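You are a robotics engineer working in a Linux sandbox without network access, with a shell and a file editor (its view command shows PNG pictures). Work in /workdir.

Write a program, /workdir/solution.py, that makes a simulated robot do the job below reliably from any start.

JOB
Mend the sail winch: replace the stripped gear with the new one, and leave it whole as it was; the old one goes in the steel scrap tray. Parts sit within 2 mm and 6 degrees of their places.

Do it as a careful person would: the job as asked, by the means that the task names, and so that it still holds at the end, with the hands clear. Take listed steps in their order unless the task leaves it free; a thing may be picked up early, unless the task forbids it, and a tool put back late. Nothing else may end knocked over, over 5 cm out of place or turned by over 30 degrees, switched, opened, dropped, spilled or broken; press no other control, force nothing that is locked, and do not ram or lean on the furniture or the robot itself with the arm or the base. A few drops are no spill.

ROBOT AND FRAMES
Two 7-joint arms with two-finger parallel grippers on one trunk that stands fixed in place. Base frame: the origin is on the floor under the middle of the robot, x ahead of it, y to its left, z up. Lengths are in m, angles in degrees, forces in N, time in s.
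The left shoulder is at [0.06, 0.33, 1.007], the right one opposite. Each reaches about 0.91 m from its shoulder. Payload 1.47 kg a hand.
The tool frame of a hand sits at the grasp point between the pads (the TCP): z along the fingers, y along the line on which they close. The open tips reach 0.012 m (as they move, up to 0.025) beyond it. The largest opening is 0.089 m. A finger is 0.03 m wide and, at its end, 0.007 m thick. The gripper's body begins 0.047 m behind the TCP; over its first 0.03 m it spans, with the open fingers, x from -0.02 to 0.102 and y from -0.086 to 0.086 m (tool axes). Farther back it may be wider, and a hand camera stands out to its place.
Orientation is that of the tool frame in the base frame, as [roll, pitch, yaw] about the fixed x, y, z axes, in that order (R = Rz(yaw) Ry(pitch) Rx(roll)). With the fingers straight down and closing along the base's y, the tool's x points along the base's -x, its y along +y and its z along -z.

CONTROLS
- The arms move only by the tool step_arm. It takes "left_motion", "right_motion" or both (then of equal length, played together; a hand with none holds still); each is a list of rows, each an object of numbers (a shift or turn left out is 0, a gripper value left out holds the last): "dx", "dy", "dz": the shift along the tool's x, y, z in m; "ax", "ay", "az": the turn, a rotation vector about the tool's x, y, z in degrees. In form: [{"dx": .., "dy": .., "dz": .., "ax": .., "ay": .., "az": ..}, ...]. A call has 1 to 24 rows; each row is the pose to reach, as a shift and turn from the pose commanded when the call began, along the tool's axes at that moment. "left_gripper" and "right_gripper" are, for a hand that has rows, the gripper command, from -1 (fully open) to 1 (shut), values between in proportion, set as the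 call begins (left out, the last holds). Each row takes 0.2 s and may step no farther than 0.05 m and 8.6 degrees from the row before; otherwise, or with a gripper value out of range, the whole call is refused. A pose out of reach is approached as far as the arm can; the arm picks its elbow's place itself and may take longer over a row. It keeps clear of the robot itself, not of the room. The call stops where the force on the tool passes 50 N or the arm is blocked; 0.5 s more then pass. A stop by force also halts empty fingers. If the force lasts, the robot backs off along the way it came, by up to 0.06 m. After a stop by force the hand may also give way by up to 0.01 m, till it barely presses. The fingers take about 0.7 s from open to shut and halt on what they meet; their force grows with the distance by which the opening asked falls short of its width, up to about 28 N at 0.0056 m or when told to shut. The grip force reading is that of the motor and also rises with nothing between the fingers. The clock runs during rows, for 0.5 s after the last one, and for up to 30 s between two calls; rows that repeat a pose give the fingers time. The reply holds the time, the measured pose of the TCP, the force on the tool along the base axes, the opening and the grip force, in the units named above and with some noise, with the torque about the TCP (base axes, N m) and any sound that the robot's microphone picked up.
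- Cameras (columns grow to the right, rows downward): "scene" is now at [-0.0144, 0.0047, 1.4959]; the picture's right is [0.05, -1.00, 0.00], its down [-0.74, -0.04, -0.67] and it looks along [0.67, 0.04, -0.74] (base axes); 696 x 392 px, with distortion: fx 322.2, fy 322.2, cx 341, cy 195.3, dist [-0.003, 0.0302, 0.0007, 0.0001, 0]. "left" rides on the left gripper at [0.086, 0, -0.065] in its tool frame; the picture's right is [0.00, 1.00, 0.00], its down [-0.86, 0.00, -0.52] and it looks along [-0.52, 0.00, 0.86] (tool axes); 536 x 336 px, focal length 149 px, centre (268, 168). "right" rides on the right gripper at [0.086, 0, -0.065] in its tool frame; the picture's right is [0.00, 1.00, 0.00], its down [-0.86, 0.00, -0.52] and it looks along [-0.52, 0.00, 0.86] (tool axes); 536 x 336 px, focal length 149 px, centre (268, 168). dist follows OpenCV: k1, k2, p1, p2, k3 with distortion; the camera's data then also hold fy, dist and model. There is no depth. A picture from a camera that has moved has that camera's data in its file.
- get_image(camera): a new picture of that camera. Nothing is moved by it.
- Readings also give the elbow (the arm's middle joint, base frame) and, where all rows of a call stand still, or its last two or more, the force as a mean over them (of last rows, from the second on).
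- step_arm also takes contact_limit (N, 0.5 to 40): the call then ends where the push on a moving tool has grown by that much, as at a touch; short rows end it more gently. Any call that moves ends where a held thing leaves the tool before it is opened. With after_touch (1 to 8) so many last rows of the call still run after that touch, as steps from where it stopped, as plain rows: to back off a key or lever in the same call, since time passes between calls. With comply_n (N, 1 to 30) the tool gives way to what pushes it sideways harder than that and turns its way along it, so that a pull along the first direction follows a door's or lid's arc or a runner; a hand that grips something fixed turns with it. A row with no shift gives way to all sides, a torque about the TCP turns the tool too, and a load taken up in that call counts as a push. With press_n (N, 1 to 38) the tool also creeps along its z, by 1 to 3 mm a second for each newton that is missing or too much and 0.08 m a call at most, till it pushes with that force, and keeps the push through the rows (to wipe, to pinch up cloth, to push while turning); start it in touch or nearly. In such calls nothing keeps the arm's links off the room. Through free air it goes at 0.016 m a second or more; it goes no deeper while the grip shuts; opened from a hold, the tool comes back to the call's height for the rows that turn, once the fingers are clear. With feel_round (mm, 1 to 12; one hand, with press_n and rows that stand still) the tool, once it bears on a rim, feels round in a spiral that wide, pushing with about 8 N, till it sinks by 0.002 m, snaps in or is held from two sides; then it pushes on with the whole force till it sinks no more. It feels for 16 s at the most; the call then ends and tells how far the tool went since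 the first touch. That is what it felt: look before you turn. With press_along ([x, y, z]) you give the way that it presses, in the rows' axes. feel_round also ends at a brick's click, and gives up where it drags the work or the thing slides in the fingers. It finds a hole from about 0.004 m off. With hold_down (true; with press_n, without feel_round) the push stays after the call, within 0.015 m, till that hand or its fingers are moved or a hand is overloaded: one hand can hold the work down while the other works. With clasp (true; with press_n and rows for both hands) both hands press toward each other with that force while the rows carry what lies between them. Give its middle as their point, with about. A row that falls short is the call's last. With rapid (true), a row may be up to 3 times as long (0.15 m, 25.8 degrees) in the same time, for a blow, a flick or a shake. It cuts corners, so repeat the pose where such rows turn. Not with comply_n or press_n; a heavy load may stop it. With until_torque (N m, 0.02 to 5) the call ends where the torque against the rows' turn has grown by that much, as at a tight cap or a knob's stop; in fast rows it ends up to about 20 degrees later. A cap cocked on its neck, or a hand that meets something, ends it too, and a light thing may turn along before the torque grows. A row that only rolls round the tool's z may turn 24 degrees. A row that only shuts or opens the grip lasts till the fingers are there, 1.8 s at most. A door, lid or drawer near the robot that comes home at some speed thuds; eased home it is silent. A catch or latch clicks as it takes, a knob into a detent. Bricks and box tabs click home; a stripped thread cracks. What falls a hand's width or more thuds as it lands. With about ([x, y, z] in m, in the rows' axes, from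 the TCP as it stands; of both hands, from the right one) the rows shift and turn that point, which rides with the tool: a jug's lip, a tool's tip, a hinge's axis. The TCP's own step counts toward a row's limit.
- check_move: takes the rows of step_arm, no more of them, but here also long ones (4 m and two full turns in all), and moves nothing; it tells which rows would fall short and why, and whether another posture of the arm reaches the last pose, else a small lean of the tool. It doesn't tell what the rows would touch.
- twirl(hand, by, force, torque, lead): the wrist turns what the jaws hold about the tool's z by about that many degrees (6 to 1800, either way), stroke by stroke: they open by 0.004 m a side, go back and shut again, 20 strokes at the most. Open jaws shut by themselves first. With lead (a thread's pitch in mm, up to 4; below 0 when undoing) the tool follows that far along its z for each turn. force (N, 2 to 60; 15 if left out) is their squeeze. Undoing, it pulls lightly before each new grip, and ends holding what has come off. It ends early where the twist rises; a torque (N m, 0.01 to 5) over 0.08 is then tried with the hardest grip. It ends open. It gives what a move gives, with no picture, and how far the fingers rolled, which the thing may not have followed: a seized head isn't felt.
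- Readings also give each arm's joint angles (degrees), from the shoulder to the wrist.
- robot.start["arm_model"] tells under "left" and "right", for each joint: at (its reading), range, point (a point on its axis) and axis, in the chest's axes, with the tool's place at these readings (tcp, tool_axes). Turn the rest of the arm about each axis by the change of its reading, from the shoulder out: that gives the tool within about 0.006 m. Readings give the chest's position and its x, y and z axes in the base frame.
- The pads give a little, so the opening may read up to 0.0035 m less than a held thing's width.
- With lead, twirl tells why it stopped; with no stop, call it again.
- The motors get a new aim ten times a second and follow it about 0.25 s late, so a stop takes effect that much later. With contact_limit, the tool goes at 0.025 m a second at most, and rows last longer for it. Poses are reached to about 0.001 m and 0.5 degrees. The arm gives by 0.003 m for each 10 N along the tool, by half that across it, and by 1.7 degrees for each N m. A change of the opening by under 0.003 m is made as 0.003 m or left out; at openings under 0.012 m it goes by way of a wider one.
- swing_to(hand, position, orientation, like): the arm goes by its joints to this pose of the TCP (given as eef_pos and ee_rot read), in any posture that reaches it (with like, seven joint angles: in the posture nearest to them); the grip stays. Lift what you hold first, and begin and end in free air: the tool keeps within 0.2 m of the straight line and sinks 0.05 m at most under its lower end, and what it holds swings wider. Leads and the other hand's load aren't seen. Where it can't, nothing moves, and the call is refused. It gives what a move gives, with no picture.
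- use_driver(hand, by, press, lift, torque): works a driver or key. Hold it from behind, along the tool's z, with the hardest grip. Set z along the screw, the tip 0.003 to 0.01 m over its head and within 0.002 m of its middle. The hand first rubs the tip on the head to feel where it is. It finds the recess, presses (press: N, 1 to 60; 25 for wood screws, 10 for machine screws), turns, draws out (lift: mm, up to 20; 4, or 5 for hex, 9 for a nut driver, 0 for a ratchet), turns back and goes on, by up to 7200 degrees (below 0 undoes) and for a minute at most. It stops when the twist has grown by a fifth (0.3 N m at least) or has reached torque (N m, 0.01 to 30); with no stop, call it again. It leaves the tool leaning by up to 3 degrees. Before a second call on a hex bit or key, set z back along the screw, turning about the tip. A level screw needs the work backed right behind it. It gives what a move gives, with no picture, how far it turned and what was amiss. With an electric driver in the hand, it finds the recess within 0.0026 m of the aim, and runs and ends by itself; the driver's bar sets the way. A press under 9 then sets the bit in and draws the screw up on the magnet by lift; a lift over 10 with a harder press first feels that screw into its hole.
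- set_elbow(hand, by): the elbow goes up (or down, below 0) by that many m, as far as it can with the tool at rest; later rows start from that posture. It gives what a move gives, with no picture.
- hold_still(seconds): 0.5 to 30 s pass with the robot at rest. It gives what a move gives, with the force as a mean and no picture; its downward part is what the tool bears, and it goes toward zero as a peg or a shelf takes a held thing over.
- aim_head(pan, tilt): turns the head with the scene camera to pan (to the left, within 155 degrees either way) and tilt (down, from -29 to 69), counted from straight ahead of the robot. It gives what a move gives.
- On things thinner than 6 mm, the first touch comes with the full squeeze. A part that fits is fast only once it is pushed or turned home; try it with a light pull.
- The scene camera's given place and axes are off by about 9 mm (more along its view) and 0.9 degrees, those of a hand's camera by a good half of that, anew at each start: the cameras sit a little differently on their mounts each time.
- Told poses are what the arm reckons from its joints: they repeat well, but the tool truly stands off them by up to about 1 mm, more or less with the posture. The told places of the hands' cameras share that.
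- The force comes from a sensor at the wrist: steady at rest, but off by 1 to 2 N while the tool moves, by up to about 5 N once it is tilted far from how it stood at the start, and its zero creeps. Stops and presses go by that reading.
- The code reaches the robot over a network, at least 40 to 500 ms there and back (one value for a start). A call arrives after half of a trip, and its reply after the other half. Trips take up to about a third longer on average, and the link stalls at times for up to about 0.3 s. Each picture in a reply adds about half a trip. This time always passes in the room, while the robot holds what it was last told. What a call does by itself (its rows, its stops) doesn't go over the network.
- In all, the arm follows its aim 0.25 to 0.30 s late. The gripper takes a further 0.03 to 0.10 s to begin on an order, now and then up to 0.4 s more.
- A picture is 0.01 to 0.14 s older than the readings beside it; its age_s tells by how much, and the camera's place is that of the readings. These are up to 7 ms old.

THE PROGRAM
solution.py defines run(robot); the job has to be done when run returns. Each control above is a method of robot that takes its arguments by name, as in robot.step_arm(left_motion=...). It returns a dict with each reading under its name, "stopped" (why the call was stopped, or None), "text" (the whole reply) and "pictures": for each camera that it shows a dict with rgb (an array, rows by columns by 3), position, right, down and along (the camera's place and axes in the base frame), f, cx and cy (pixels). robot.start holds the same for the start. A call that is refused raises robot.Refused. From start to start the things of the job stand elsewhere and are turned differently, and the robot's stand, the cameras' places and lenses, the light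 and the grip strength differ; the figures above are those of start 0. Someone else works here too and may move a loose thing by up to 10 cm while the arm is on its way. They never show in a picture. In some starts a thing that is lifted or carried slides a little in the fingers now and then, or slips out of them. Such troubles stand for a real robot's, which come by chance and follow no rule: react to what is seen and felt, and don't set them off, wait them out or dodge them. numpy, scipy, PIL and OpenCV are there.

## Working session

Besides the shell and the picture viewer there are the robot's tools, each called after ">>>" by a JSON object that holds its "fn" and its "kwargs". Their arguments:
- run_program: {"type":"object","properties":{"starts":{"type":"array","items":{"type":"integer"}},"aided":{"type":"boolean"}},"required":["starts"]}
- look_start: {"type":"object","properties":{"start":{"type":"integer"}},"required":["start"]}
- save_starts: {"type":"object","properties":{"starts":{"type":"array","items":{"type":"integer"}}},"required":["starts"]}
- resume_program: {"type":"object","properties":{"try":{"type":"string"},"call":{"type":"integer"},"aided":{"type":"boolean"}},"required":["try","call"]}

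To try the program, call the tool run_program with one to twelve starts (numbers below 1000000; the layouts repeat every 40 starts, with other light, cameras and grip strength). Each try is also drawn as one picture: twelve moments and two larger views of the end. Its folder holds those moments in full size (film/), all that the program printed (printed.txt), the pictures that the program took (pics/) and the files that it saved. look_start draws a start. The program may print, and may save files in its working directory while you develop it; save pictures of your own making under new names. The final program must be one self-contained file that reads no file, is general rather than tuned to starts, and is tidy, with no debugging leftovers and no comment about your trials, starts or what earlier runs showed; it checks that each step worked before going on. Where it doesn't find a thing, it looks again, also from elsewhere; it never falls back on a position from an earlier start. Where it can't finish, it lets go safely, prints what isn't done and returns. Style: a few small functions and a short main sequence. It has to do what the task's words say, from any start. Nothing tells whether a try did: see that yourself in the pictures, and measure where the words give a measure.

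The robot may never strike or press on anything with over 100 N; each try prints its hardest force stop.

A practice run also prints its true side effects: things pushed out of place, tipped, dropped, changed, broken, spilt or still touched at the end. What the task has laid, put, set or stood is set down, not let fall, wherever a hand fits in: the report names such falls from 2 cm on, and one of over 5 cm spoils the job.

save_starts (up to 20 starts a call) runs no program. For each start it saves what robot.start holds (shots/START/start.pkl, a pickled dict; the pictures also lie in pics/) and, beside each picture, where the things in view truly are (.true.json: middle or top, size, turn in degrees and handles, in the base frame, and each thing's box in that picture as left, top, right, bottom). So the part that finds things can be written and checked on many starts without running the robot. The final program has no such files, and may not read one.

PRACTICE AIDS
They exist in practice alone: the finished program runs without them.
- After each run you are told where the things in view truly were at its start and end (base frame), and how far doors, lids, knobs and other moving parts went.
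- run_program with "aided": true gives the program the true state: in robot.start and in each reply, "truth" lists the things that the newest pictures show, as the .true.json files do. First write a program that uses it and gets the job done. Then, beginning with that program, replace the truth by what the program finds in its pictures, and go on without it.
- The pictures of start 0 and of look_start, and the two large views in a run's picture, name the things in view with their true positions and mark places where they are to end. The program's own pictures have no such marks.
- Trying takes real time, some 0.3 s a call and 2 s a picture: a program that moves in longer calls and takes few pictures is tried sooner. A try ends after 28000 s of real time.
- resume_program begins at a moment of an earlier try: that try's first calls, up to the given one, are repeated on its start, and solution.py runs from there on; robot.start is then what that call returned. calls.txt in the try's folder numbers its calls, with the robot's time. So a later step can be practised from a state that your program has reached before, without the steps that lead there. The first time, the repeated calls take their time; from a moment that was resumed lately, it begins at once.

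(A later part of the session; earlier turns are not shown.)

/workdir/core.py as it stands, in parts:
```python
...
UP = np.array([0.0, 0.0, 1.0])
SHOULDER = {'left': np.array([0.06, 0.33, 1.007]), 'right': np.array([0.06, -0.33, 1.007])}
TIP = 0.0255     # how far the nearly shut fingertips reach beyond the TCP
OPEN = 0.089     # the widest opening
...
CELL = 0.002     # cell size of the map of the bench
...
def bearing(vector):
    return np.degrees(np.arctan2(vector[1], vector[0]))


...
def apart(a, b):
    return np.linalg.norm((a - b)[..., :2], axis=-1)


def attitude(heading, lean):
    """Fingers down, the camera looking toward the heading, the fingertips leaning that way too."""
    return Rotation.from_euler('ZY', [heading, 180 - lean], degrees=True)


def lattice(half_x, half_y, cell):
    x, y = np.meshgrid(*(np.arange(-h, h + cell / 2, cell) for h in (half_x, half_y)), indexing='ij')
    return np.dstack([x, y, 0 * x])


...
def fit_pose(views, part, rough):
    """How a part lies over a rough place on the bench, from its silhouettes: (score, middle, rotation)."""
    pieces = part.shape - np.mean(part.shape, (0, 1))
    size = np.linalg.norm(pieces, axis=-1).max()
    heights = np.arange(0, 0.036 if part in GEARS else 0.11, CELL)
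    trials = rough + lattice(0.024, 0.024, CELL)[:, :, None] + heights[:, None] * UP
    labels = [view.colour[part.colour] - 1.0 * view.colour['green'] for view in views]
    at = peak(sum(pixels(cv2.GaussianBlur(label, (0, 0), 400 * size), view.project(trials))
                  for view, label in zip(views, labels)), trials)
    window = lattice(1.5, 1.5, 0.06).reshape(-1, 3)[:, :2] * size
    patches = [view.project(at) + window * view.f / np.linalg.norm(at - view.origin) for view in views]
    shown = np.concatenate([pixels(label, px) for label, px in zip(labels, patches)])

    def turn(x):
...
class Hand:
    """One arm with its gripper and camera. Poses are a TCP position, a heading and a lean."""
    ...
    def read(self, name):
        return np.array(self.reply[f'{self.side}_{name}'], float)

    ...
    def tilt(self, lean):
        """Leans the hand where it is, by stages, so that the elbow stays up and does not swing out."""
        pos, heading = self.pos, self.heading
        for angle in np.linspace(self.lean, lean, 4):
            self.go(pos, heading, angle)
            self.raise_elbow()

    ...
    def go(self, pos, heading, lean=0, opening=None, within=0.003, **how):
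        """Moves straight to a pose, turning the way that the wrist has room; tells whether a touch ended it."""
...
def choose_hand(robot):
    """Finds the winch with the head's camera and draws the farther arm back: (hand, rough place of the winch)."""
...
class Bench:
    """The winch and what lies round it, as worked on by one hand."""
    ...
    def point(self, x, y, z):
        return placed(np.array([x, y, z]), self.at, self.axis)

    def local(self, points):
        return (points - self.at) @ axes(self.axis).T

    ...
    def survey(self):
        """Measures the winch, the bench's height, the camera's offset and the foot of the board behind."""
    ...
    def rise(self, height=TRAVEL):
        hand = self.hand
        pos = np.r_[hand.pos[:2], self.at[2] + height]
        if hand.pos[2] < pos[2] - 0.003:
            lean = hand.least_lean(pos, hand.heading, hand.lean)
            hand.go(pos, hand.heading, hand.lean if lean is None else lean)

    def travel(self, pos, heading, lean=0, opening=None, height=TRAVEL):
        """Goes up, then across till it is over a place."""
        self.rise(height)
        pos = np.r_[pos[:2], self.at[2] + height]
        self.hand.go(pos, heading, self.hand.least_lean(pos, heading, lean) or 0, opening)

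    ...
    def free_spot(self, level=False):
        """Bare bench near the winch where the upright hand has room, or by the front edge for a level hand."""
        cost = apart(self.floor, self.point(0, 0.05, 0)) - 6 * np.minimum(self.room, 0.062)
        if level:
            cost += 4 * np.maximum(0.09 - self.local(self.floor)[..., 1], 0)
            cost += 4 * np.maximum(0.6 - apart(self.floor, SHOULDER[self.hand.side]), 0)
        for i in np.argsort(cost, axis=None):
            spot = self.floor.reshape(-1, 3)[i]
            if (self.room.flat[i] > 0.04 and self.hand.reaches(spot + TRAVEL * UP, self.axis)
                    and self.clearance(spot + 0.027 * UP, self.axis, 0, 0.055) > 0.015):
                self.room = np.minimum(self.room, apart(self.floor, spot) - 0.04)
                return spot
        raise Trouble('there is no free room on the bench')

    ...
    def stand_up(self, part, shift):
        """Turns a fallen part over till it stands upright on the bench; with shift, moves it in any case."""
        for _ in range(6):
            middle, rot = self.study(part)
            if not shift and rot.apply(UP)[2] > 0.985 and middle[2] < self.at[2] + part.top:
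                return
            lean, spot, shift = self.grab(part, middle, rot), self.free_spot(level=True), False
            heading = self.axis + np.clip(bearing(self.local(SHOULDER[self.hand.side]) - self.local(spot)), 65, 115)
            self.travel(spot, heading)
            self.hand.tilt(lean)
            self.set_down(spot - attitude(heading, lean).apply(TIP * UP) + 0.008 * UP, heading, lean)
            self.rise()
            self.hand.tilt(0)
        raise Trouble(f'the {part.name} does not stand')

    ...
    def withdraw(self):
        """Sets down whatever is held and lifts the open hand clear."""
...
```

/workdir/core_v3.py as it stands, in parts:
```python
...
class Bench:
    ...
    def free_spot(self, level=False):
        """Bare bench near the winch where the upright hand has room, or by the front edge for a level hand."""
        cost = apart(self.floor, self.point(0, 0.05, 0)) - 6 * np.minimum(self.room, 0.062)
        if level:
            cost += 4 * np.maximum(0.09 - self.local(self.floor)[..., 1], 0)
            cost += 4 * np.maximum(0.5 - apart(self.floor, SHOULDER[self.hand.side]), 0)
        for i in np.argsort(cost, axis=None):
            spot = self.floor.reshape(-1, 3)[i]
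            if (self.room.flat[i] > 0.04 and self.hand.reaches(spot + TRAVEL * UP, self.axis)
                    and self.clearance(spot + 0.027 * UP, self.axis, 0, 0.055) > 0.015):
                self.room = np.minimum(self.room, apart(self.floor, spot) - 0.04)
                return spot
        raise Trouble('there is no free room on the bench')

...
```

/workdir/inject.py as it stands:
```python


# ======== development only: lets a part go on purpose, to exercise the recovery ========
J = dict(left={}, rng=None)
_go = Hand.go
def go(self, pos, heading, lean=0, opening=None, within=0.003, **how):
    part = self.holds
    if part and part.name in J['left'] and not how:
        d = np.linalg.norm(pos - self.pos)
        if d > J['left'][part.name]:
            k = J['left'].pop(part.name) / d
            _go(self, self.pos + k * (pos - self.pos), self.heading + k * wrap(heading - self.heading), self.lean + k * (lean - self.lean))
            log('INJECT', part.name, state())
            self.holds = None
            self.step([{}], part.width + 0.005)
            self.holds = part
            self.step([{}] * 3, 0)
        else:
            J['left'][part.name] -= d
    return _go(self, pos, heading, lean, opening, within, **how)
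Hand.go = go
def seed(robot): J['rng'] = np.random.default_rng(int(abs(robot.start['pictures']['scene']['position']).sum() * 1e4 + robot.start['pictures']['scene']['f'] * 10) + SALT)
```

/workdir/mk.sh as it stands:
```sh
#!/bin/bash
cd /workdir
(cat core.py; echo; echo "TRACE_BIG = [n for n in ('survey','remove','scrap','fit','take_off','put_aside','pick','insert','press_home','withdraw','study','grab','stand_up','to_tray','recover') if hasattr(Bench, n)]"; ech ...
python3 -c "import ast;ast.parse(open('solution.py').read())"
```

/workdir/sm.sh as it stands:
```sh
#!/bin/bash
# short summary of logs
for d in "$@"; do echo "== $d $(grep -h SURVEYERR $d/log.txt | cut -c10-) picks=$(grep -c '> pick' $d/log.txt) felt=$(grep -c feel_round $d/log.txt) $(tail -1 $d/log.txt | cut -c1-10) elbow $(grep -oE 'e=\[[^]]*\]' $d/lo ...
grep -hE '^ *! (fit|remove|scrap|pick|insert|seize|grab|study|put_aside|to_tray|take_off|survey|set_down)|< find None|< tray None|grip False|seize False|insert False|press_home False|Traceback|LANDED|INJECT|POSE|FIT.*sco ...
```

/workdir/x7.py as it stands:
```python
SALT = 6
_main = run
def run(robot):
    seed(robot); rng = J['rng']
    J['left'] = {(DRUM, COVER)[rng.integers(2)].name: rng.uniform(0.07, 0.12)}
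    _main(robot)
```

```bash
cd /workdir && N=14 ./sm.sh runs/032_start{101,137,139,121,113,118,128,102} | cut -c1-200
```

```text
== runs/032_start101  [-0.3  0.5 -0.3] -0.12 picks=0 felt=0 END t=260  elbow -0.44 -0.08
 INJECT cover t=93 p=[-36.8 30.2 124.8]
 ! put_aside slip t=96 p=[-37.1 29.9 124.6]
 LANDED cover 9 ([-96.0, 63.0, 12.0], 'tilt', 180, 'yaw', 40)
 POSE [-96. 64. 14.] tilt 176 ('true', [-96.0, 63.0, 12.0], 180)
 POSE [196. 98. 19.] tilt 93 ('true', [196.0, 97.0, 18.0], 90)
 . {} the right forearm leant on something, up to 23 N stops so far: 1 stopped in row 1 (right hand): the arm was blocke
 ! stand_up Trouble('the arm was stopped: stopped in row 1 (right hand): the arm was blocked; the commanded pose is now 
! remove Trouble('the arm was stopped: stopped in row 1 (right hand): the arm was blocked; the commanded pose is now the
 . {} the right forearm leant on something, up to 42 N hardest press of base, trunk or arm so far: 34 N stops so far: 2 
 . {} the right forearm leant on something, up to 46 N hardest press of base, trunk or arm so far: 34 N stops so far: 3 
Stopped: the arm was stopped: stopped in row 1 (right hand): the arm was blocked; the commanded pose is now the measured one. Not done: take off the cover, scrap the stripped gear, fit the new gear, r
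== runs/032_start137  [ 0.8 -0.7  0. ] 0.29 picks=0 felt=0 END t=134  elbow -0.23 -0.1
 INJECT cover t=97 p=[ 45.9 31.1 124.2]
 ! put_aside slip t=100 p=[ 46.9 31. 123.9]
 LANDED cover 9 ([208.0, 559.0, -682.0], 'tilt', 180, 'yaw', -7)
 ! study Trouble('the cover is lost') t=132 p=[-49.6 79.5 219.8]
! remove Trouble('the cover is lost') t=132 p=[-49.6 79.5 219.8]
Stopped: the cover is lost. Not done: take off the cover, scrap the stripped gear, fit the new gear, refit the cover, refit the drum, check the tray.
== runs/032_start139  [-0.4  1.  -0.4] -0.17 picks=0 felt=0 END t=215  elbow 0.16 0.43
 INJECT cover t=91 p=[-40.1 27. 124.9]
 ! put_aside slip t=93 p=[-40.2 27.5 124.7]
 LANDED cover 9 ([-20.0, 85.0, 31.0], 'tilt', 95, 'yaw', 11)
 POSE [-19. 87. 31.] tilt 98 ('true', [-20.0, 85.0, 31.0], 95)
 < seize False t=143 p=[-18.3 87. 76.7]
 FIT cover at [-157. 121. 0.] score 0.54 views to 19
 ! study Trouble('the cover is lost') t=213 p=[-50. 80. 220.4]
! remove Trouble('the cover is lost') t=213 p=[-50. 80. 220.4]
Stopped: the cover is lost. Not done: take off the cover, scrap the stripped gear, fit the new gear, refit the cover, refit the drum, check the tray.
== runs/032_start121  [ 0.1 -0.8  0.4] 0.36 picks=3 felt=2 END t=776  elbow -0.28 -0.1
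 INJECT cover t=84 p=[ 33.4 33.8 124.2]
 ! put_aside slip t=87 p=[ 33.6 33.6 124.2]
 LANDED cover 9 ([41.0, 94.0, 12.0], 'tilt', 180, 'yaw', 11)
 POSE [41. 92. 14.] tilt 177 ('true', [41.0, 94.0, 12.0], 180)
 LANDED cover 15 ([173.0, 58.0, 18.0], 'tilt', 90, 'yaw', -6)
 POSE [173. 57. 20.] tilt 96 ('true', [173.0, 58.0, 18.0], 90)
 < seize False t=190 p=[173.1 58.3 66.2]
 POSE [ 64. 112. 13.] tilt 177 ('true', [64.0, 112.0, 12.0], 180)
 POSE [168. 91. 19.] tilt 94 ('true', [167.0, 91.0, 18.0], 90)
 POSE [ 54. 134. 19.] tilt 91 ('true', [54.0, 134.0, 18.0], 90)
 < grip False t=380 p=[ 53.9 134.3 40.6]
 ! seize Mishap('the cover is not gripped') t=380 p=[ 53.9 134.3 40.6]
 ! grab Mishap('the cover is not gripped') t=380 p=[ 53.9 134.3 40.6]
 POSE [142. 101. 19.] tilt 91 ('true', [143.0, 102.0, 18.0], 90)
== runs/032_start113  [ 1.5 -0.3  0.3] 0.43 picks=3 felt=0 END t=425  elbow -0.33 -0.11
 INJECT cover t=92 p=[ 78.4 10.7 125.5]
 ! put_aside slip t=94 p=[ 78.3 10.7 125.6]
 LANDED cover 9 ([178.0, -25.0, 12.0], 'tilt', 180, 'yaw', 140)
 POSE [180. -24. 14.] tilt 176 ('true', [178.0, -25.0, 12.0], 180)
 POSE [219. 95. 20.] tilt 95 ('true', [217.0, 95.0, 18.0], 90)
 POSE [171. 25. 14.] tilt 4 ('true', [170.0, 25.0, 12.0], 0)
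== runs/032_start118  [-0.5  0.4 -0.1] -0.25 picks=3 felt=1 END t=440  elbow -0.26 -0.08
 INJECT cover t=88 p=[-30.1 39. 125. ]
 ! put_aside slip t=91 p=[-30.1 38.9 124.9]
 LANDED cover 9 ([-30.0, 66.0, 17.0], 'tilt', 172, 'yaw', -26)
 POSE [-31. 67. 19.] tilt 163 ('true', [-30.0, 66.0, 17.0], 172)
 POSE [ 63. 123. 21.] tilt 94 ('true', [64.0, 122.0, 18.0], 90)
 POSE [207. 107. 15.] tilt 4 ('true', [207.0, 107.0, 12.0], 0)
== runs/032_start128  [-0.   0.4 -0.3] -0.32 picks=3 felt=2 END t=436  elbow 0.16 0.41
 INJECT cover t=84 p=[-26.5 27.1 125.3]
 ! put_aside slip t=86 p=[-26.6 27.3 125.3]
 LANDED cover 9 ([-49.0, 89.0, 12.0], 'tilt', 180, 'yaw', -74)
 POSE [-50. 90. 15.] tilt 176 ('true', [-49.0, 89.0, 12.0], 180)
 POSE [-254. 96. 20.] tilt 98 ('true', [-253.0, 95.0, 18.0], 90)
 POSE [-157. 98. 15.] tilt 7 ('true', [-157.0, 98.0, 12.0], 0)
== runs/032_start102  [-0.3 -0.2 -0.6] 0.25 picks=3 felt=1 END t=347  elbow -0.26 -0.09
 INJECT cover t=85 p=[ 40.7 60.4 125.3]
 ! put_aside slip t=88 p=[ 40.6 60.3 125.2]
 LANDED cover 9 ([38.0, 64.0, 19.0], 'tilt', 90, 'yaw', -13)
 POSE [38. 65. 21.] tilt 101 ('true', [38.0, 64.0, 19.0], 90)
 POSE [147. 96. 14.] tilt 3 ('true', [147.0, 96.0, 13.0], 0)
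```

```bash
cd /workdir && sed -n '/LANDED/,$p' runs/032_start101/log.txt | grep -v '^ *look' | cut -c1-330 | tail -32; echo ------; sed -n '/LANDED/,$p' runs/032_start139/log.txt | grep -v '^ *look' | cut -c1-200 | tail -30
```

```text
    < study ([ 0.5906 -0.1758  0.7539], rot) t=131 p=[-75.8  96.6 144.8] h=-118.5 l=-0.2 w=0.0887 F=[0.2 0.  0.1] e=[-0.3   1.27]
        POSE [-96.  64.  14.] tilt 176 ('true', [-96.0, 63.0, 12.0], 180)
    > grab (cover, [ 0.5906 -0.1758  0.7539], rot)
      < plan ([ 0.5906 -0.1758  0.7754], 399.7064, 0) 
        < grip True t=149 p=[-95.1  63.7  35.3] h=-49.8 l=0.5 w=0.0741 F=[0.1 0.  0.3] e=[-0.21  1.22]
      < seize True t=151 p=[-96.4  63.9  60.9] h=-50.2 l=-0.2 w=0.0741 F=[ 0.1  0.  -0.2] e=[-0.22  1.23]
    < grab -78 t=152 p=[-96.6  64.3 124.8] h=-50.2 l=-0.1 w=0.0741 F=[0.1 0.  0.1] e=[-0.23  1.25]
    < free_spot [0.5649 0.1199 0.7397] 
      . {'contact_limit': 2}  touch t=173 p=[188.5 112.4  25. ] h=114.9 l=-78.1 w=0.0741 F=[0.8 0.4 0.7] e=[-0.08  1.07]
    < set_down None t=176 p=[188.9 112.8  54.7] h=115.4 l=-77.8 w=0.0840 F=[0.6 0.4 0.1] e=[-0.08  1.1 ]
    > study (cover)
      FIT cover at [203. 103.   0.] score 0.97 views to 19
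    < study ([0.5571 0.1156 0.759 ], rot) t=211 p=[204.6 142.8 144.7] h=-92.2 l=0.1 w=0.0887 F=[ 0.4 -0.1  0.1] e=[-0.18  1.2 ]
        POSE [196.  98.  19.] tilt 93 ('true', [196.0, 97.0, 18.0], 90)
    > grab (cover, [0.5571 0.1156 0.759 ], rot)
      < plan ([0.5571 0.1156 0.7805], 205.0567, 0) 
        < grip True t=225 p=[196.2  97.7  41.2] h=115.2 l=-0.0 w=0.0741 F=[0.3 0.  0.3] e=[-0.12  1.14]
      < seize True t=227 p=[195.6  98.2  65.2] h=115.2 l=-0.0 w=0.0741 F=[ 0.2 -0.4 -0.1] e=[-0.13  1.15]
    < grab -78 t=228 p=[194.9  98.1 124.9] h=115.2 l=-0.2 w=0.0741 F=[0.3 0.2 0.1] e=[-0.14  1.17]
    < free_spot [ 0.5642 -0.1901  0.7397] 
      . {'contact_limit': 2}  touch t=246 p=[-117.   113.6   19.7] h=105.4 l=-78.3 w=0.0741 F=[ 0.9 -0.1  0.9] e=[-0.4   1.05]
    < set_down None t=248 p=[-117.   114.6   49.6] h=105.5 l=-78.0 w=0.0843 F=[ 0.7  0.1 -0.2] e=[-0.4   1.08]
    . {} the right forearm leant on something, up to 23 N stops so far: 1 stopped in row 1 (right hand): the arm was blocked; the commanded pose is now the measured one t=250 p=[-113.9  114.4   49.8] h=105.7 l=-77.7 w=0.0843 F=[1.1 0.3 0.3] e=[-0.44  1.05]
  ! stand_up Trouble('the arm was stopped: stopped in row 1 (right hand): the arm was blocked; the commanded pose is now the measured one') t=250 p=[-113.9  114.4   49.8] h=105.7 l=-77.7 w=0.0843 F=[1.1 0.3 0.3] e=[-0.44  1.05]
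! remove Trouble('the arm was stopped: stopped in row 1 (right hand): the arm was blocked; the commanded pose is now the measured one') t=250 p=[-113.9  114.4   49.8] h=105.7 l=-77.7 w=0.0843 F=[1.1 0.3 0.3] e=[-0.44  1.05]
> withdraw ()
  . {} the right forearm leant on something, up to 42 N hardest press of base, trunk or arm so far: 34 N stops so far: 2 stopped in row 1 (right hand): the arm was blocked; the commanded pose is now the measured one t=252 p=[-110.3  114.8   52.1] h=106.2 l=-78.0 w=0.0843 F=[ 0.7  0.  -0.3] e=[-0.43  1.06]
  . {} the right forearm leant on something, up to 46 N hardest press of base, trunk or arm so far: 34 N stops so far: 3 stopped in row 2 (right hand): the arm was blocked; the commanded pose is now the measured one t=255 p=[-109.1  113.2   57.7] h=105.9 l=-76.2 w=0.0843 F=[0.7 0.  0.2] e=[-0.44  1.06]
  . {} hardest press of base, trunk or arm so far: 34 N stops so far: 3  t=258 p=[-109.4  113.7  200.4] h=105.8 l=-29.8 w=0.0843 F=[0.8 0.  0.2] e=[-0.32  1.3 ]
  . {} hardest press of base, trunk or arm so far: 34 N stops so far: 3  t=260 p=[-109.1  113.5  200.4] h=105.9 l=-29.7 w=0.0887 F=[0.3 0.  0.2] e=[-0.32  1.3 ]
< withdraw None t=260 p=[-109.1  113.5  200.4] h=105.9 l=-29.7 w=0.0887 F=[0.3 0.  0.2] e=[-0.32  1.3 ]
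END t=260 p=[-109.1  113.5  200.4] h=105.9 l=-29.7 w=0.0887 F=[0.3 0.  0.2] e=[-0.32  1.3 ]
------
  LANDED cover 9 ([-20.0, 85.0, 31.0], 'tilt', 95, 'yaw', 11)
  > take_off (cover)
    < feel_top -0.0040 t=103 p=[-0.4  0.6 91.5] h=0.1 l=-0.1 w=0.0137 F=[-0.1  0.4  0.6] e=[0.42 1.22]
  < take_off None t=103 p=[-0.4  0.6 91.5] h=0.1 l=-0.1 w=0.0137 F=[-0.1  0.4  0.6] e=[0.42 1.22]
  > stand_up (cover, False)
    > study (cover)
      FIT cover at [-21.  97.   0.] score 0.91 views to 14
    < study ([0.5777 0.2244 0.7701], rot) t=129 p=[ 17.9  88.2 145.3] h=167.7 l=0.0 w=0.0889 F=[-0.3  0.3  0.3] e=[0.31 1.29]
        POSE [-19.  87.  31.] tilt 98 ('true', [-20.0, 85.0, 31.0], 95)
    > grab (cover, [0.5777 0.2244 0.7701], rot)
      < plan ([0.5777 0.2244 0.7916], 146.0780, 0) 
        < grip True t=141 p=[-20.1  86.8  52.2] h=11.2 l=0.1 w=0.0238 F=[-0.5  0.4  3.3] e=[0.32 1.25]
      < seize False t=143 p=[-18.3  87.   76.7] h=11.2 l=0.1 w=0.0238 F=[-0.2  0.2  0.7] e=[0.32 1.26]
    < grab -78 t=144 p=[-17.6  86.9 124.6] h=11.2 l=-0.3 w=0.0238 F=[-0.5  0.4 -0.1] e=[0.32 1.27]
    < free_spot [0.6548 0.1307 0.7396] 
      . {'contact_limit': 2}  touch t=158 p=[-129.   121.3   41.7] h=65.1 l=-78.1 w=0.0238 F=[-0.6  0.8  0.9] e=[0.16 1.19]
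    < set_down None t=161 p=[-129.   120.6   71.9] h=65.1 l=-77.5 w=0.0331 F=[-0.3  0.9  0.6] e=[0.18 1.21]
    > study (cover)
      FIT cover at [-157.  121.    0.] score 0.54 views to 19
    ! study Trouble('the cover is lost') t=213 p=[-50.   80.  220.4] h=179.9 l=0.0 w=0.0889 F=[-0.8 -0.2  0.6] e=[0.26 1.27]
  ! stand_up Trouble('the cover is lost') t=213 p=[-50.   80.  220.4] h=179.9 l=0.0 w=0.0889 F=[-0.8 -0.2  0.6] e=[0.26 1.27]
! remove Trouble('the cover is lost') t=213 p=[-50.   80.  220.4] h=179.9 l=0.0 w=0.0889 F=[-0.8 -0.2  0.6] e=[0.26 1.27]
> withdraw ()
< withdraw None t=215 p=[-49.8  80.  220.2] h=179.8 l=0.0 w=0.0889 F=[-0.9  0.2  0.7] e=[0.26 1.27]
END t=215 p=[-49.8  80.  220.2] h=179.8 l=0.0 w=0.0889 F=[-0.9  0.2  0.7] e=[0.26 1.27]
```

View /workdir/runs/032_start139/film.png

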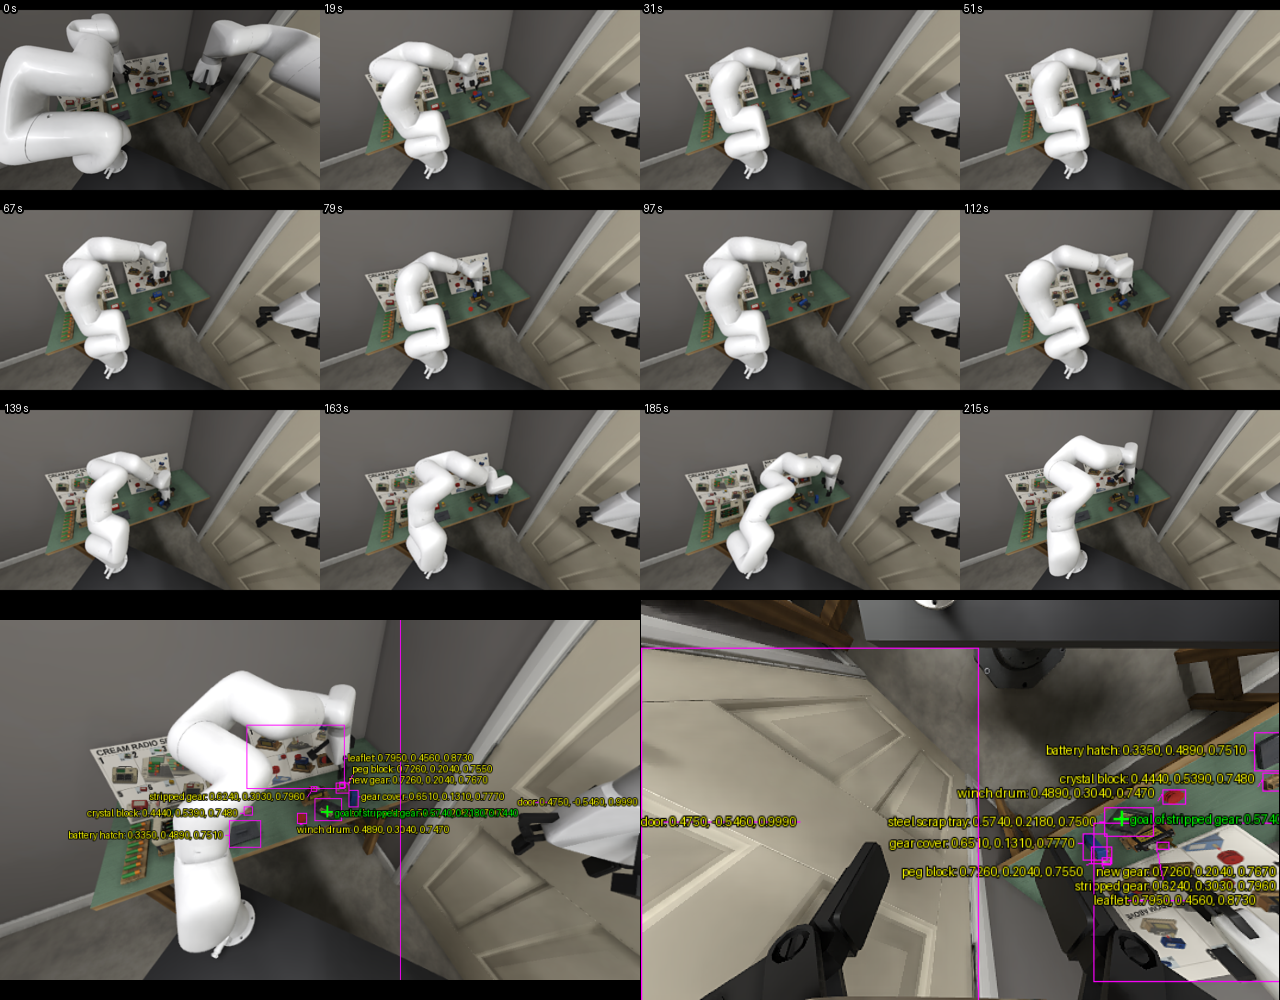

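```bash
cd /workdir && python3 - <<'EOF'
s = open('core.py').read()
s = s.replace("trials = rough + lattice(0.024, 0.024, CELL)[:, :, None] + heights[:, None] * UP",
              "trials = rough + lattice(size + 0.01, size + 0.01, CELL)[:, :, None] + heights[:, None] * UP")
open('core.py', 'w').write(s)
EOF
cat > x8.py <<'EOF'
def run(robot):
    b = Bench(*choose_hand(robot)); b.survey(); h = b.hand
    el = []
    _s = Hand.step
    def st(self, *a, **k):
        try: return _s(self, *a, **k)
        finally: el.append((abs(self.read('elbow')[1]), self.read('elbow')[2], 'leant' in self.reply['text']))
    Hand.step = st
    for x in (0.2, 0.08, -0.04, -0.12, -0.2):
        spot = b.point(x, 0.11, 0.04)
        heading = b.axis + np.clip(bearing(b.local(np.array([0.3, 0, 0])) - b.local(spot)), 65, 115)
        el.clear()
        try:
            b.travel(spot, heading); h.tilt(-78)
            pos = spot - attitude(heading, -78).apply(TIP * UP) + 0.008 * UP
            h.go(pos + 0.035 * UP, heading, -78); h.go(pos, heading, -78, contact_limit=2)
            q = h.read('joint angles'); ln = h.lean
            h.go(h.pos + 0.03 * UP, heading, -78); b.rise(); h.tilt(0)
            print('spot', spot[:2].round(2), 'd %.2f' % apart(spot, SHOULDER[h.side]), 'hd %.0f' % (heading - b.axis), 'elbow y max %.2f z min %.2f' % (max(e[0] for e in el), min(e[1] for e in el)), any(e[2] for e in el), 'lean %.0f' % ln, q.round())
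        except Trouble as e:
            print('spot', spot[:2].round(2), 'TROUBLE', str(e)[:70], max(e[0] for e in el)); b.withdraw()
    b.withdraw()
EOF
./mk.sh && cat x8.py >> solution.py
```

```text
(no output)
```

>>> {"fn": "run_program", "kwargs": {"starts": [101,113,139,128], "aided": true}}

```text
start 101: the program ran to its end; ended at 178 s after 125 calls; force stops 0; side effects: none; picture: runs/033_start101/film.png
truly, at the start (base frame, m): new gear middle [0.65, -0.232, 0.767], turned -80.0 degrees; gear cover middle [0.655, -0.08, 0.798], turned -90.0 degrees; winch drum middle [0.655, -0.059, 0.818], turned -90.0 degrees; steel scrap tray top [0.562, -0.089, 0.744], turned -156.0 degrees; steel scrap tray middle [0.562, -0.089, 0.75], turned -156.0 degrees; peg block middle [0.65, -0.232, 0.755], turned -80.0 degrees; battery hatch middle [0.582, 0.259, 0.751], turned -90.0 degrees
truly, at the end (base frame, m): new gear middle [0.65, -0.232, 0.767], turned -80.0 degrees; gear cover middle [0.655, -0.08, 0.798], turned -90.0 degrees; winch drum middle [0.655, -0.059, 0.818], turned -90.0 degrees; steel scrap tray top [0.562, -0.089, 0.744], turned -156.0 degrees; peg block middle [0.65, -0.232, 0.755], turned -80.0 degrees; steel scrap tray middle [0.562, -0.089, 0.75], turned -156.0 degrees; leaflet middle [0.862, -0.075, 0.873], turned -88.0 degrees; battery hatch middle [0.582, 0.259, 0.751], turned -90.0 degrees
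spot [0.54 0.12] d 0.66 hd 115 elbow y max 0.18 z min 1.09 False lean -78 [ 72.  63. -18. 113.  36. -64.  11.]
spot [ 0.54 -0.  ] d 0.59 hd 90 elbow y max 0.24 z min 1.20 False lean -78 [  74.   38.  -22.  126. -117.   58.  170.]
spot [ 0.54 -0.12] d 0.53 hd 65 elbow y max 0.27 z min 1.21 False lean -78 [ 66.  36. -16. 128. -96.  66. 163.]
spot [ 0.54 -0.2 ] d 0.50 hd 65 elbow y max 0.30 z min 1.24 False lean -78 [  55.   30.  -14.  139. -108.   67.  170.]
spot [ 0.54 -0.28] d 0.49 hd 65 elbow y max 0.32 z min 1.25 False lean -78 [  38.   26.   -7.  147. -122.   71.  175.]

start 113: the program ran to its end; ended at 160 s after 126 calls; force stops 0; side effects: none; picture: runs/033_start113/film.png
truly, at the start (base frame, m): new gear middle [0.592, -0.373, 0.767], turned -114.0 degrees; gear cover middle [0.655, -0.23, 0.798], turned -90.0 degrees; winch drum middle [0.655, -0.209, 0.818], turned -90.0 degrees; steel scrap tray top [0.571, -0.234, 0.744], turned -97.0 degrees; battery hatch middle [0.582, 0.109, 0.751], turned -90.0 degrees; crystal holder middle [0.695, 0.067, 0.761], turned -90.0 degrees; peg block middle [0.592, -0.373, 0.755], turned -114.0 degrees; crystal block middle [0.695, 0.067, 0.748], turned -90.0 degrees; radio module middle [0.69, 0.135, 0.754], turned -90.0 degrees; steel scrap tray middle [0.571, -0.234, 0.75], turned -97.0 degrees
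truly, at the end (base frame, m): new gear middle [0.592, -0.373, 0.767], turned -114.0 degrees; gear cover middle [0.655, -0.23, 0.798], turned -90.0 degrees; winch drum middle [0.655, -0.209, 0.818], turned -90.0 degrees; steel scrap tray top [0.571, -0.234, 0.744], turned -97.0 degrees; peg block middle [0.592, -0.373, 0.755], turned -114.0 degrees; steel scrap tray middle [0.571, -0.234, 0.75], turned -97.0 degrees; leaflet middle [0.84, -0.328, 0.873], turned -87.0 degrees
spot [ 0.54 -0.03] d 0.57 hd 83 elbow y max 0.32 z min 1.22 False lean -78 [  46.   35.    7.  128. -117.   73.  162.]
spot [ 0.54 -0.15] d 0.52 hd 65 elbow y max 0.31 z min 1.23 False lean -78 [  37.   32.   10.  133. -107.   78.  164.]
spot [ 0.55 -0.27] d 0.49 hd 65 elbow y max 0.33 z min 1.25 False lean -78 [  19.   26.   12.  147. -124.   78.  171.]
spot [ 0.55 -0.35] d 0.49 hd 65 elbow y max 0.34 z min 1.26 False lean -78 [  13.   24.    4.  152. -138.   76.  176.]
spot [ 0.55 -0.43] d 0.50 hd 65 elbow y max 0.35 z min 1.26 False lean -78 [ -10.   23.   10.  154. -156.   77.  175.]

start 139: the program ran to its end; ended at 170 s after 126 calls; force stops 0; side effects: none; picture: runs/033_start139/film.png
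truly, at the start (base frame, m): new gear middle [0.726, 0.204, 0.767], turned -70.0 degrees; gear cover middle [0.626, 0.3, 0.798], turned -45.0 degrees; winch drum middle [0.611, 0.315, 0.818], turned -45.0 degrees; steel scrap tray top [0.574, 0.218, 0.744], turned 77.0 degrees; battery hatch middle [0.335, 0.489, 0.751], turned -45.0 degrees; crystal holder middle [0.444, 0.539, 0.761], turned -45.0 degrees; crystal block middle [0.444, 0.539, 0.748], turned -45.0 degrees; radio module middle [0.393, 0.583, 0.754], turned -45.0 degrees; cream radio set middle [0.28, 0.711, 0.787], turned -45.0 degrees; steel scrap tray middle [0.574, 0.218, 0.75], turned 77.0 degrees
truly, at the end (base frame, m): new gear middle [0.726, 0.204, 0.767], turned -70.0 degrees; gear cover middle [0.626, 0.3, 0.798], turned -45.0 degrees; winch drum middle [0.611, 0.315, 0.818], turned -45.0 degrees; steel scrap tray top [0.574, 0.218, 0.744], turned 77.0 degrees; peg block middle [0.726, 0.204, 0.755], turned -70.0 degrees; steel scrap tray middle [0.574, 0.218, 0.75], turned 77.0 degrees; door middle [0.475, -0.546, 0.999], turned to 0.0 degrees (shut 0.0, open 100.0); leaflet middle [0.795, 0.456, 0.873], turned -46.0 degrees
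truly, parts that move: door turns from 0 (shut) to 100 (open) degrees: 0 at the start, 0 to 0 on the way, 0 at the end
spot [0.41 0.36] d 0.35 hd 115 elbow y max 0.41 z min 1.22 False lean -78 [ -6.  38.  43. 141. -82. 104. 175.]
spot [0.49 0.28] d 0.43 hd 101 elbow y max 0.32 z min 1.22 False lean -78 [ 29.  33.  13. 132. -83.  86. 165.]
spot [0.58 0.19] d 0.53 hd 80 elbow y max 0.30 z min 1.22 False lean -78 [ 47.  36.  -6. 126. -97.  71. 162.]
spot [0.63 0.14] d 0.60 hd 68 elbow y max 0.28 z min 1.20 False lean -78 [  55.   40.  -18.  119. -108.   59.  163.]
spot [0.69 0.08] d 0.68 hd 65 elbow y max 0.27 z min 1.16 False lean -78 [  48.   47.  -12.  103. -108.   58.  154.]

start 128: the program ran to its end; ended at 164 s after 126 calls; force stops 0; side effects: none; picture: runs/033_start128/film.png
truly, at the start (base frame, m): new gear middle [0.648, 0.279, 0.767], turned -17.0 degrees; gear cover middle [0.52, 0.406, 0.798], turned -45.0 degrees; winch drum middle [0.505, 0.421, 0.818], turned -45.0 degrees; steel scrap tray top [0.439, 0.489, 0.744], turned -121.0 degrees; steel scrap tray middle [0.439, 0.489, 0.75], turned -121.0 degrees; crystal holder middle [0.338, 0.645, 0.761], turned -45.0 degrees; leaflet middle [0.722, 0.496, 0.873], turned -47.0 degrees; crystal block middle [0.338, 0.645, 0.748], turned -45.0 degrees; battery hatch middle [0.229, 0.595, 0.751], turned -45.0 degrees; radio module middle [0.287, 0.689, 0.754], turned -45.0 degrees; peg block middle [0.648, 0.279, 0.755], turned -17.0 degrees
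truly, at the end (base frame, m): new gear middle [0.648, 0.279, 0.767], turned -17.0 degrees; gear cover middle [0.52, 0.406, 0.798], turned -45.0 degrees; winch drum middle [0.505, 0.421, 0.818], turned -45.0 degrees; steel scrap tray top [0.439, 0.489, 0.744], turned -121.0 degrees; door middle [0.369, -0.44, 0.999], turned to 0.0 degrees (shut 0.0, open 100.0); peg block middle [0.648, 0.279, 0.755], turned -17.0 degrees; leaflet middle [0.722, 0.496, 0.873], turned -47.0 degrees; steel scrap tray middle [0.439, 0.489, 0.75], turned -121.0 degrees
truly, parts that move: door turns from 0 (shut) to 100 (open) degrees: 0 at the start, 0 to 0 on the way, 0 at the end
spot [0.3  0.47] d 0.28 hd 115 elbow y max 0.55 z min 1.10 False lean -78 [ 99.  38. -56. 169. -62.  46. 175.]
spot [0.39 0.38] d 0.33 hd 115 elbow y max 0.36 z min 1.24 False lean -78 [ 17.  27.  20. 147. -76.  88. 176.]
spot [0.47 0.3 ] d 0.41 hd 106 elbow y max 0.33 z min 1.23 False lean -78 [ 39.  32.   2. 134. -76.  82. 166.]
spot [0.53 0.24] d 0.47 hd 92 elbow y max 0.30 z min 1.22 False lean -78 [ 52.  34.  -9. 130. -84.  74. 163.]
spot [0.58 0.19] d 0.54 hd 78 elbow y max 0.28 z min 1.21 False lean -78 [ 60.  38. -20. 125. -94.  63. 162.]
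```

```bash
cd /workdir && python3 - <<'EOF'
s = open('core.py').read()
s = s.replace("np.maximum(0.6 - apart(self.floor, SHOULDER[self.hand.side]), 0)", "np.maximum(0.5 - apart(self.floor, SHOULDER[self.hand.side]), 0)")
s = s.replace("bearing(self.local(SHOULDER[self.hand.side]) - self.local(spot)), 65, 115)", "bearing(self.local(BEFORE_CHEST) - self.local(spot)), 65, 115)")
s = s.replace("""TIP = 0.0255 """, """BEFORE_CHEST = np.array([0.3, 0.0, 0.0])   # a level hand whose back points here keeps its elbow in
TIP = 0.0255 """)
open('core.py', 'w').write(s)
EOF
diff core_v3.py core.py | grep -c . ; sed -i 's/SALT = 6/SALT = 7/' x7.py; ./mk.sh && cat inject.py x7.py >> solution.py && python3 -c "import ast;ast.parse(open('solution.py').read())" && echo ok
```

```text
47
ok
```

>>> {"fn": "run_program", "kwargs": {"starts": [101,139,121,113,118,128,108,115], "aided": true}}

```text
start 101: the program ran to its end; ended at 467 s after 283 calls; force stops 0; side effects: none; picture: runs/034_start101/film.png
truly, at the start (base frame, m): new gear middle [0.65, -0.232, 0.767], turned -80.0 degrees; gear cover middle [0.655, -0.08, 0.798], turned -90.0 degrees; winch drum middle [0.655, -0.059, 0.818], turned -90.0 degrees; steel scrap tray top [0.562, -0.089, 0.744], turned -156.0 degrees; steel scrap tray middle [0.562, -0.089, 0.75], turned -156.0 degrees; peg block middle [0.65, -0.232, 0.755], turned -80.0 degrees; battery hatch middle [0.582, 0.259, 0.751], turned -90.0 degrees
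truly, at the end (base frame, m): new gear middle [0.655, -0.077, 0.796], turned -77.0 degrees; gear cover middle [0.655, -0.08, 0.798], turned -90.0 degrees; winch drum middle [0.655, -0.059, 0.818], turned -90.0 degrees; stripped gear middle [0.562, -0.086, 0.751], turned -88.0 degrees; steel scrap tray top [0.562, -0.086, 0.744], turned -156.0 degrees; steel scrap tray middle [0.562, -0.086, 0.75], turned -156.0 degrees; peg block middle [0.649, -0.232, 0.755], turned -80.0 degrees; leaflet middle [0.862, -0.075, 0.873], turned -88.0 degrees; crystal holder middle [0.695, 0.217, 0.761], turned -90.0 degrees; crystal block middle [0.695, 0.217, 0.748], turned -90.0 degrees; battery hatch middle [0.582, 0.259, 0.751], turned -90.0 degrees; radio module middle [0.69, 0.285, 0.754], turned -90.0 degrees

start 139: the program ran to its end; ended at 130 s after 79 calls; force stops 0; side effects: sw cover on the floor; picture: runs/034_start139/film.png
truly, at the start (base frame, m): new gear middle [0.726, 0.204, 0.767], turned -70.0 degrees; gear cover middle [0.626, 0.3, 0.798], turned -45.0 degrees; winch drum middle [0.611, 0.315, 0.818], turned -45.0 degrees; steel scrap tray top [0.574, 0.218, 0.744], turned 77.0 degrees; battery hatch middle [0.335, 0.489, 0.751], turned -45.0 degrees; crystal holder middle [0.444, 0.539, 0.761], turned -45.0 degrees; crystal block middle [0.444, 0.539, 0.748], turned -45.0 degrees; radio module middle [0.393, 0.583, 0.754], turned -45.0 degrees; cream radio set middle [0.28, 0.711, 0.787], turned -45.0 degrees; steel scrap tray middle [0.574, 0.218, 0.75], turned 77.0 degrees
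truly, at the end (base frame, m): new gear middle [0.726, 0.204, 0.767], turned -70.0 degrees; gear cover middle [0.453, -0.422, 0.012], turned 121.0 degrees; winch drum middle [0.492, 0.304, 0.747], turned -45.0 degrees; stripped gear middle [0.624, 0.303, 0.796], turned -45.0 degrees; steel scrap tray top [0.574, 0.218, 0.744], turned 77.0 degrees; steel scrap tray middle [0.574, 0.218, 0.75], turned 77.0 degrees; peg block middle [0.726, 0.204, 0.755], turned -70.0 degrees; door middle [0.475, -0.546, 0.999], turned to -0.0 degrees (shut 0.0, open 100.0); leaflet middle [0.795, 0.456, 0.873], turned -46.0 degrees; crystal holder middle [0.444, 0.539, 0.761], turned -45.0 degrees; crystal block middle [0.444, 0.539, 0.748], turned -45.0 degrees; battery hatch middle [0.335, 0.489, 0.751], turned -45.0 degrees
truly, parts that move: door turns from 0 (shut) to 100 (open) degrees: 0 at the start, 0 to 0 on the way, -0 at the end
Stopped: the cover is lost. Not done: take off the cover, scrap the stripped gear, fit the new gear, refit the cover, refit the drum, check the tray.

start 121: the program ran to its end; ended at 290 s after 200 calls; force stops 0; side effects: none; picture: runs/034_start121/film.png
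truly, at the start (base frame, m): new gear middle [0.667, -0.246, 0.767], turned -59.0 degrees; gear cover middle [0.705, -0.08, 0.798], turned -90.0 degrees; winch drum middle [0.705, -0.059, 0.818], turned -90.0 degrees; steel scrap tray top [0.725, 0.08, 0.744], turned -90.0 degrees; battery hatch middle [0.632, 0.259, 0.751], turned -90.0 degrees; crystal holder middle [0.745, 0.217, 0.761], turned -90.0 degrees; steel scrap tray middle [0.725, 0.08, 0.75], turned -90.0 degrees; crystal block middle [0.745, 0.217, 0.748], turned -90.0 degrees; peg block middle [0.667, -0.246, 0.755], turned -59.0 degrees; radio module middle [0.74, 0.285, 0.754], turned -90.0 degrees
truly, at the end (base frame, m): new gear middle [0.705, -0.077, 0.796], turned -59.0 degrees; gear cover middle [0.705, -0.08, 0.798], turned -90.0 degrees; winch drum middle [0.705, -0.059, 0.818], turned -90.0 degrees; stripped gear middle [0.729, 0.08, 0.751], turned 14.0 degrees; steel scrap tray top [0.725, 0.08, 0.744], turned -90.0 degrees; leaflet middle [0.893, -0.146, 0.873], turned -93.0 degrees; peg block middle [0.669, -0.246, 0.755], turned -59.0 degrees; steel scrap tray middle [0.725, 0.08, 0.75], turned -90.0 degrees; crystal holder middle [0.745, 0.217, 0.761], turned -90.0 degrees; crystal block middle [0.745, 0.217, 0.748], turned -90.0 degrees; battery hatch middle [0.632, 0.259, 0.751], turned -90.0 degrees; radio module middle [0.74, 0.285, 0.754], turned -90.0 degrees

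start 113: the program ran to its end; ended at 607 s after 397 calls; force stops 0; side effects: none; picture: runs/034_start113/film.png
truly, at the start (base frame, m): new gear middle [0.592, -0.373, 0.767], turned -114.0 degrees; gear cover middle [0.655, -0.23, 0.798], turned -90.0 degrees; winch drum middle [0.655, -0.209, 0.818], turned -90.0 degrees; steel scrap tray top [0.571, -0.234, 0.744], turned -97.0 degrees; battery hatch middle [0.582, 0.109, 0.751], turned -90.0 degrees; crystal holder middle [0.695, 0.067, 0.761], turned -90.0 degrees; peg block middle [0.592, -0.373, 0.755], turned -114.0 degrees; crystal block middle [0.695, 0.067, 0.748], turned -90.0 degrees; radio module middle [0.69, 0.135, 0.754], turned -90.0 degrees; steel scrap tray middle [0.571, -0.234, 0.75], turned -97.0 degrees
truly, at the end (base frame, m): new gear middle [0.655, -0.227, 0.796], turned -113.0 degrees; gear cover middle [0.655, -0.23, 0.798], turned -90.0 degrees; winch drum middle [0.655, -0.209, 0.818], turned -90.0 degrees; stripped gear middle [0.571, -0.235, 0.751], turned 165.0 degrees; steel scrap tray top [0.571, -0.234, 0.744], turned -98.0 degrees; steel scrap tray middle [0.571, -0.234, 0.75], turned -98.0 degrees; peg block middle [0.593, -0.373, 0.755], turned -115.0 degrees; leaflet middle [0.84, -0.328, 0.873], turned -87.0 degrees; crystal holder middle [0.695, 0.067, 0.761], turned -90.0 degrees; crystal block middle [0.695, 0.067, 0.748], turned -90.0 degrees; battery hatch middle [0.582, 0.109, 0.751], turned -90.0 degrees; radio module middle [0.69, 0.135, 0.754], turned -90.0 degrees

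start 118: the program ran to its end; ended at 193 s after 128 calls; force stops 0; side effects: none; picture: runs/034_start118/film.png
truly, at the start (base frame, m): new gear middle [0.627, -0.146, 0.767], turned -113.0 degrees; gear cover middle [0.655, -0.03, 0.798], turned -90.0 degrees; winch drum middle [0.655, -0.009, 0.818], turned -90.0 degrees; steel scrap tray top [0.633, 0.082, 0.744], turned -172.0 degrees; battery hatch middle [0.582, 0.309, 0.751], turned -90.0 degrees; steel scrap tray middle [0.633, 0.082, 0.75], turned -172.0 degrees; crystal holder middle [0.695, 0.267, 0.761], turned -90.0 degrees; crystal block middle [0.695, 0.267, 0.748], turned -90.0 degrees; radio module middle [0.69, 0.335, 0.754], turned -90.0 degrees
truly, at the end (base frame, m): new gear middle [0.627, -0.146, 0.767], turned -113.0 degrees; gear cover middle [0.526, 0.032, 0.758], turned 99.0 degrees; winch drum middle [0.548, -0.038, 0.747], turned -90.0 degrees; stripped gear middle [0.655, -0.027, 0.796], turned -90.0 degrees; steel scrap tray top [0.633, 0.082, 0.744], turned -172.0 degrees; steel scrap tray middle [0.633, 0.082, 0.75], turned -172.0 degrees; peg block middle [0.627, -0.146, 0.755], turned -113.0 degrees; battery hatch middle [0.582, 0.309, 0.751], turned -90.0 degrees; crystal holder middle [0.695, 0.267, 0.761], turned -90.0 degrees; crystal block middle [0.695, 0.267, 0.748], turned -90.0 degrees; leaflet middle [0.889, 0.052, 0.873], turned -90.0 degrees; radio module middle [0.69, 0.335, 0.754], turned -90.0 degrees
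Stopped: a place is out of reach. Not done: take off the cover, scrap the stripped gear, fit the new gear, refit the cover, refit the drum, check the tray.

start 128: the program ran to its end; ended at 117 s after 78 calls; force stops 0; side effects: sw cover on the floor; picture: runs/034_start128/film.png
truly, at the start (base frame, m): new gear middle [0.648, 0.279, 0.767], turned -17.0 degrees; gear cover middle [0.52, 0.406, 0.798], turned -45.0 degrees; winch drum middle [0.505, 0.421, 0.818], turned -45.0 degrees; steel scrap tray top [0.439, 0.489, 0.744], turned -121.0 degrees; steel scrap tray middle [0.439, 0.489, 0.75], turned -121.0 degrees; crystal holder middle [0.338, 0.645, 0.761], turned -45.0 degrees; leaflet middle [0.722, 0.496, 0.873], turned -47.0 degrees; crystal block middle [0.338, 0.645, 0.748], turned -45.0 degrees; battery hatch middle [0.229, 0.595, 0.751], turned -45.0 degrees; radio module middle [0.287, 0.689, 0.754], turned -45.0 degrees; peg block middle [0.648, 0.279, 0.755], turned -17.0 degrees
truly, at the end (base frame, m): new gear middle [0.648, 0.279, 0.767], turned -17.0 degrees; gear cover middle [0.455, 0.427, 0.012], turned 101.0 degrees; winch drum middle [0.454, 0.322, 0.747], turned -45.0 degrees; stripped gear middle [0.518, 0.409, 0.796], turned -45.0 degrees; steel scrap tray top [0.439, 0.489, 0.744], turned -121.0 degrees; door middle [0.369, -0.44, 0.999], turned to 0.0 degrees (shut 0.0, open 100.0); peg block middle [0.648, 0.279, 0.755], turned -17.0 degrees; steel scrap tray middle [0.439, 0.489, 0.75], turned -121.0 degrees; leaflet middle [0.722, 0.496, 0.873], turned -47.0 degrees
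truly, parts that move: door turns from 0 (shut) to 100 (open) degrees: 0 at the start, 0 to 0 on the way, 0 at the end
Stopped: the cover is lost. Not done: take off the cover, scrap the stripped gear, fit the new gear, refit the cover, refit the drum, check the tray.

start 108: the program ran to its end; ended at 419 s after 290 calls; force stops 0; side effects: none; picture: runs/034_start108/film.png
truly, at the start (base frame, m): new gear middle [0.653, -0.237, 0.767], turned -61.0 degrees; gear cover middle [0.705, -0.08, 0.798], turned -90.0 degrees; winch drum middle [0.705, -0.059, 0.818], turned -90.0 degrees; steel scrap tray top [0.61, -0.065, 0.744], turned 60.0 degrees; battery hatch middle [0.632, 0.259, 0.751], turned -90.0 degrees
truly, at the end (base frame, m): new gear middle [0.705, -0.077, 0.796], turned -61.0 degrees; gear cover middle [0.705, -0.08, 0.798], turned -90.0 degrees; winch drum middle [0.705, -0.059, 0.818], turned -90.0 degrees; stripped gear middle [0.611, -0.065, 0.751], turned -90.0 degrees; steel scrap tray top [0.61, -0.065, 0.744], turned 60.0 degrees; steel scrap tray middle [0.61, -0.065, 0.75], turned 60.0 degrees; peg block middle [0.653, -0.237, 0.755], turned -61.0 degrees; leaflet middle [0.9, -0.049, 0.873], turned -86.0 degrees; crystal holder middle [0.745, 0.217, 0.761], turned -90.0 degrees; crystal block middle [0.745, 0.217, 0.748], turned -90.0 degrees; battery hatch middle [0.632, 0.259, 0.751], turned -90.0 degrees; radio module middle [0.74, 0.285, 0.754], turned -90.0 degrees

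start 115: the program ran to its end; ended at 312 s after 209 calls; force stops 0; side effects: none; picture: runs/034_start115/film.png
truly, at the start (base frame, m): new gear middle [0.564, -0.146, 0.767], turned -125.0 degrees; gear cover middle [0.655, -0.03, 0.798], turned -90.0 degrees; winch drum middle [0.655, -0.009, 0.818], turned -90.0 degrees; steel scrap tray top [0.675, 0.13, 0.744], turned -90.0 degrees; battery hatch middle [0.582, 0.309, 0.751], turned -90.0 degrees; peg block middle [0.564, -0.146, 0.755], turned -125.0 degrees; steel scrap tray middle [0.675, 0.13, 0.75], turned -90.0 degrees; crystal holder middle [0.695, 0.267, 0.761], turned -90.0 degrees; crystal block middle [0.695, 0.267, 0.748], turned -90.0 degrees; radio module middle [0.69, 0.335, 0.754], turned -90.0 degrees
truly, at the end (base frame, m): new gear middle [0.655, -0.027, 0.796], turned -124.0 degrees; gear cover middle [0.655, -0.03, 0.798], turned -90.0 degrees; winch drum middle [0.655, -0.009, 0.818], turned 0.0 degrees; stripped gear middle [0.677, 0.134, 0.751], turned 31.0 degrees; steel scrap tray top [0.675, 0.13, 0.744], turned -90.0 degrees; peg block middle [0.565, -0.146, 0.755], turned -125.0 degrees; steel scrap tray middle [0.675, 0.13, 0.75], turned -90.0 degrees; leaflet middle [0.886, -0.059, 0.873], turned -87.0 degrees; crystal holder middle [0.695, 0.267, 0.761], turned -90.0 degrees; crystal block middle [0.695, 0.267, 0.748], turned -90.0 degrees; battery hatch middle [0.582, 0.309, 0.751], turned -90.0 degrees; radio module middle [0.69, 0.335, 0.754], turned -90.0 degrees
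```

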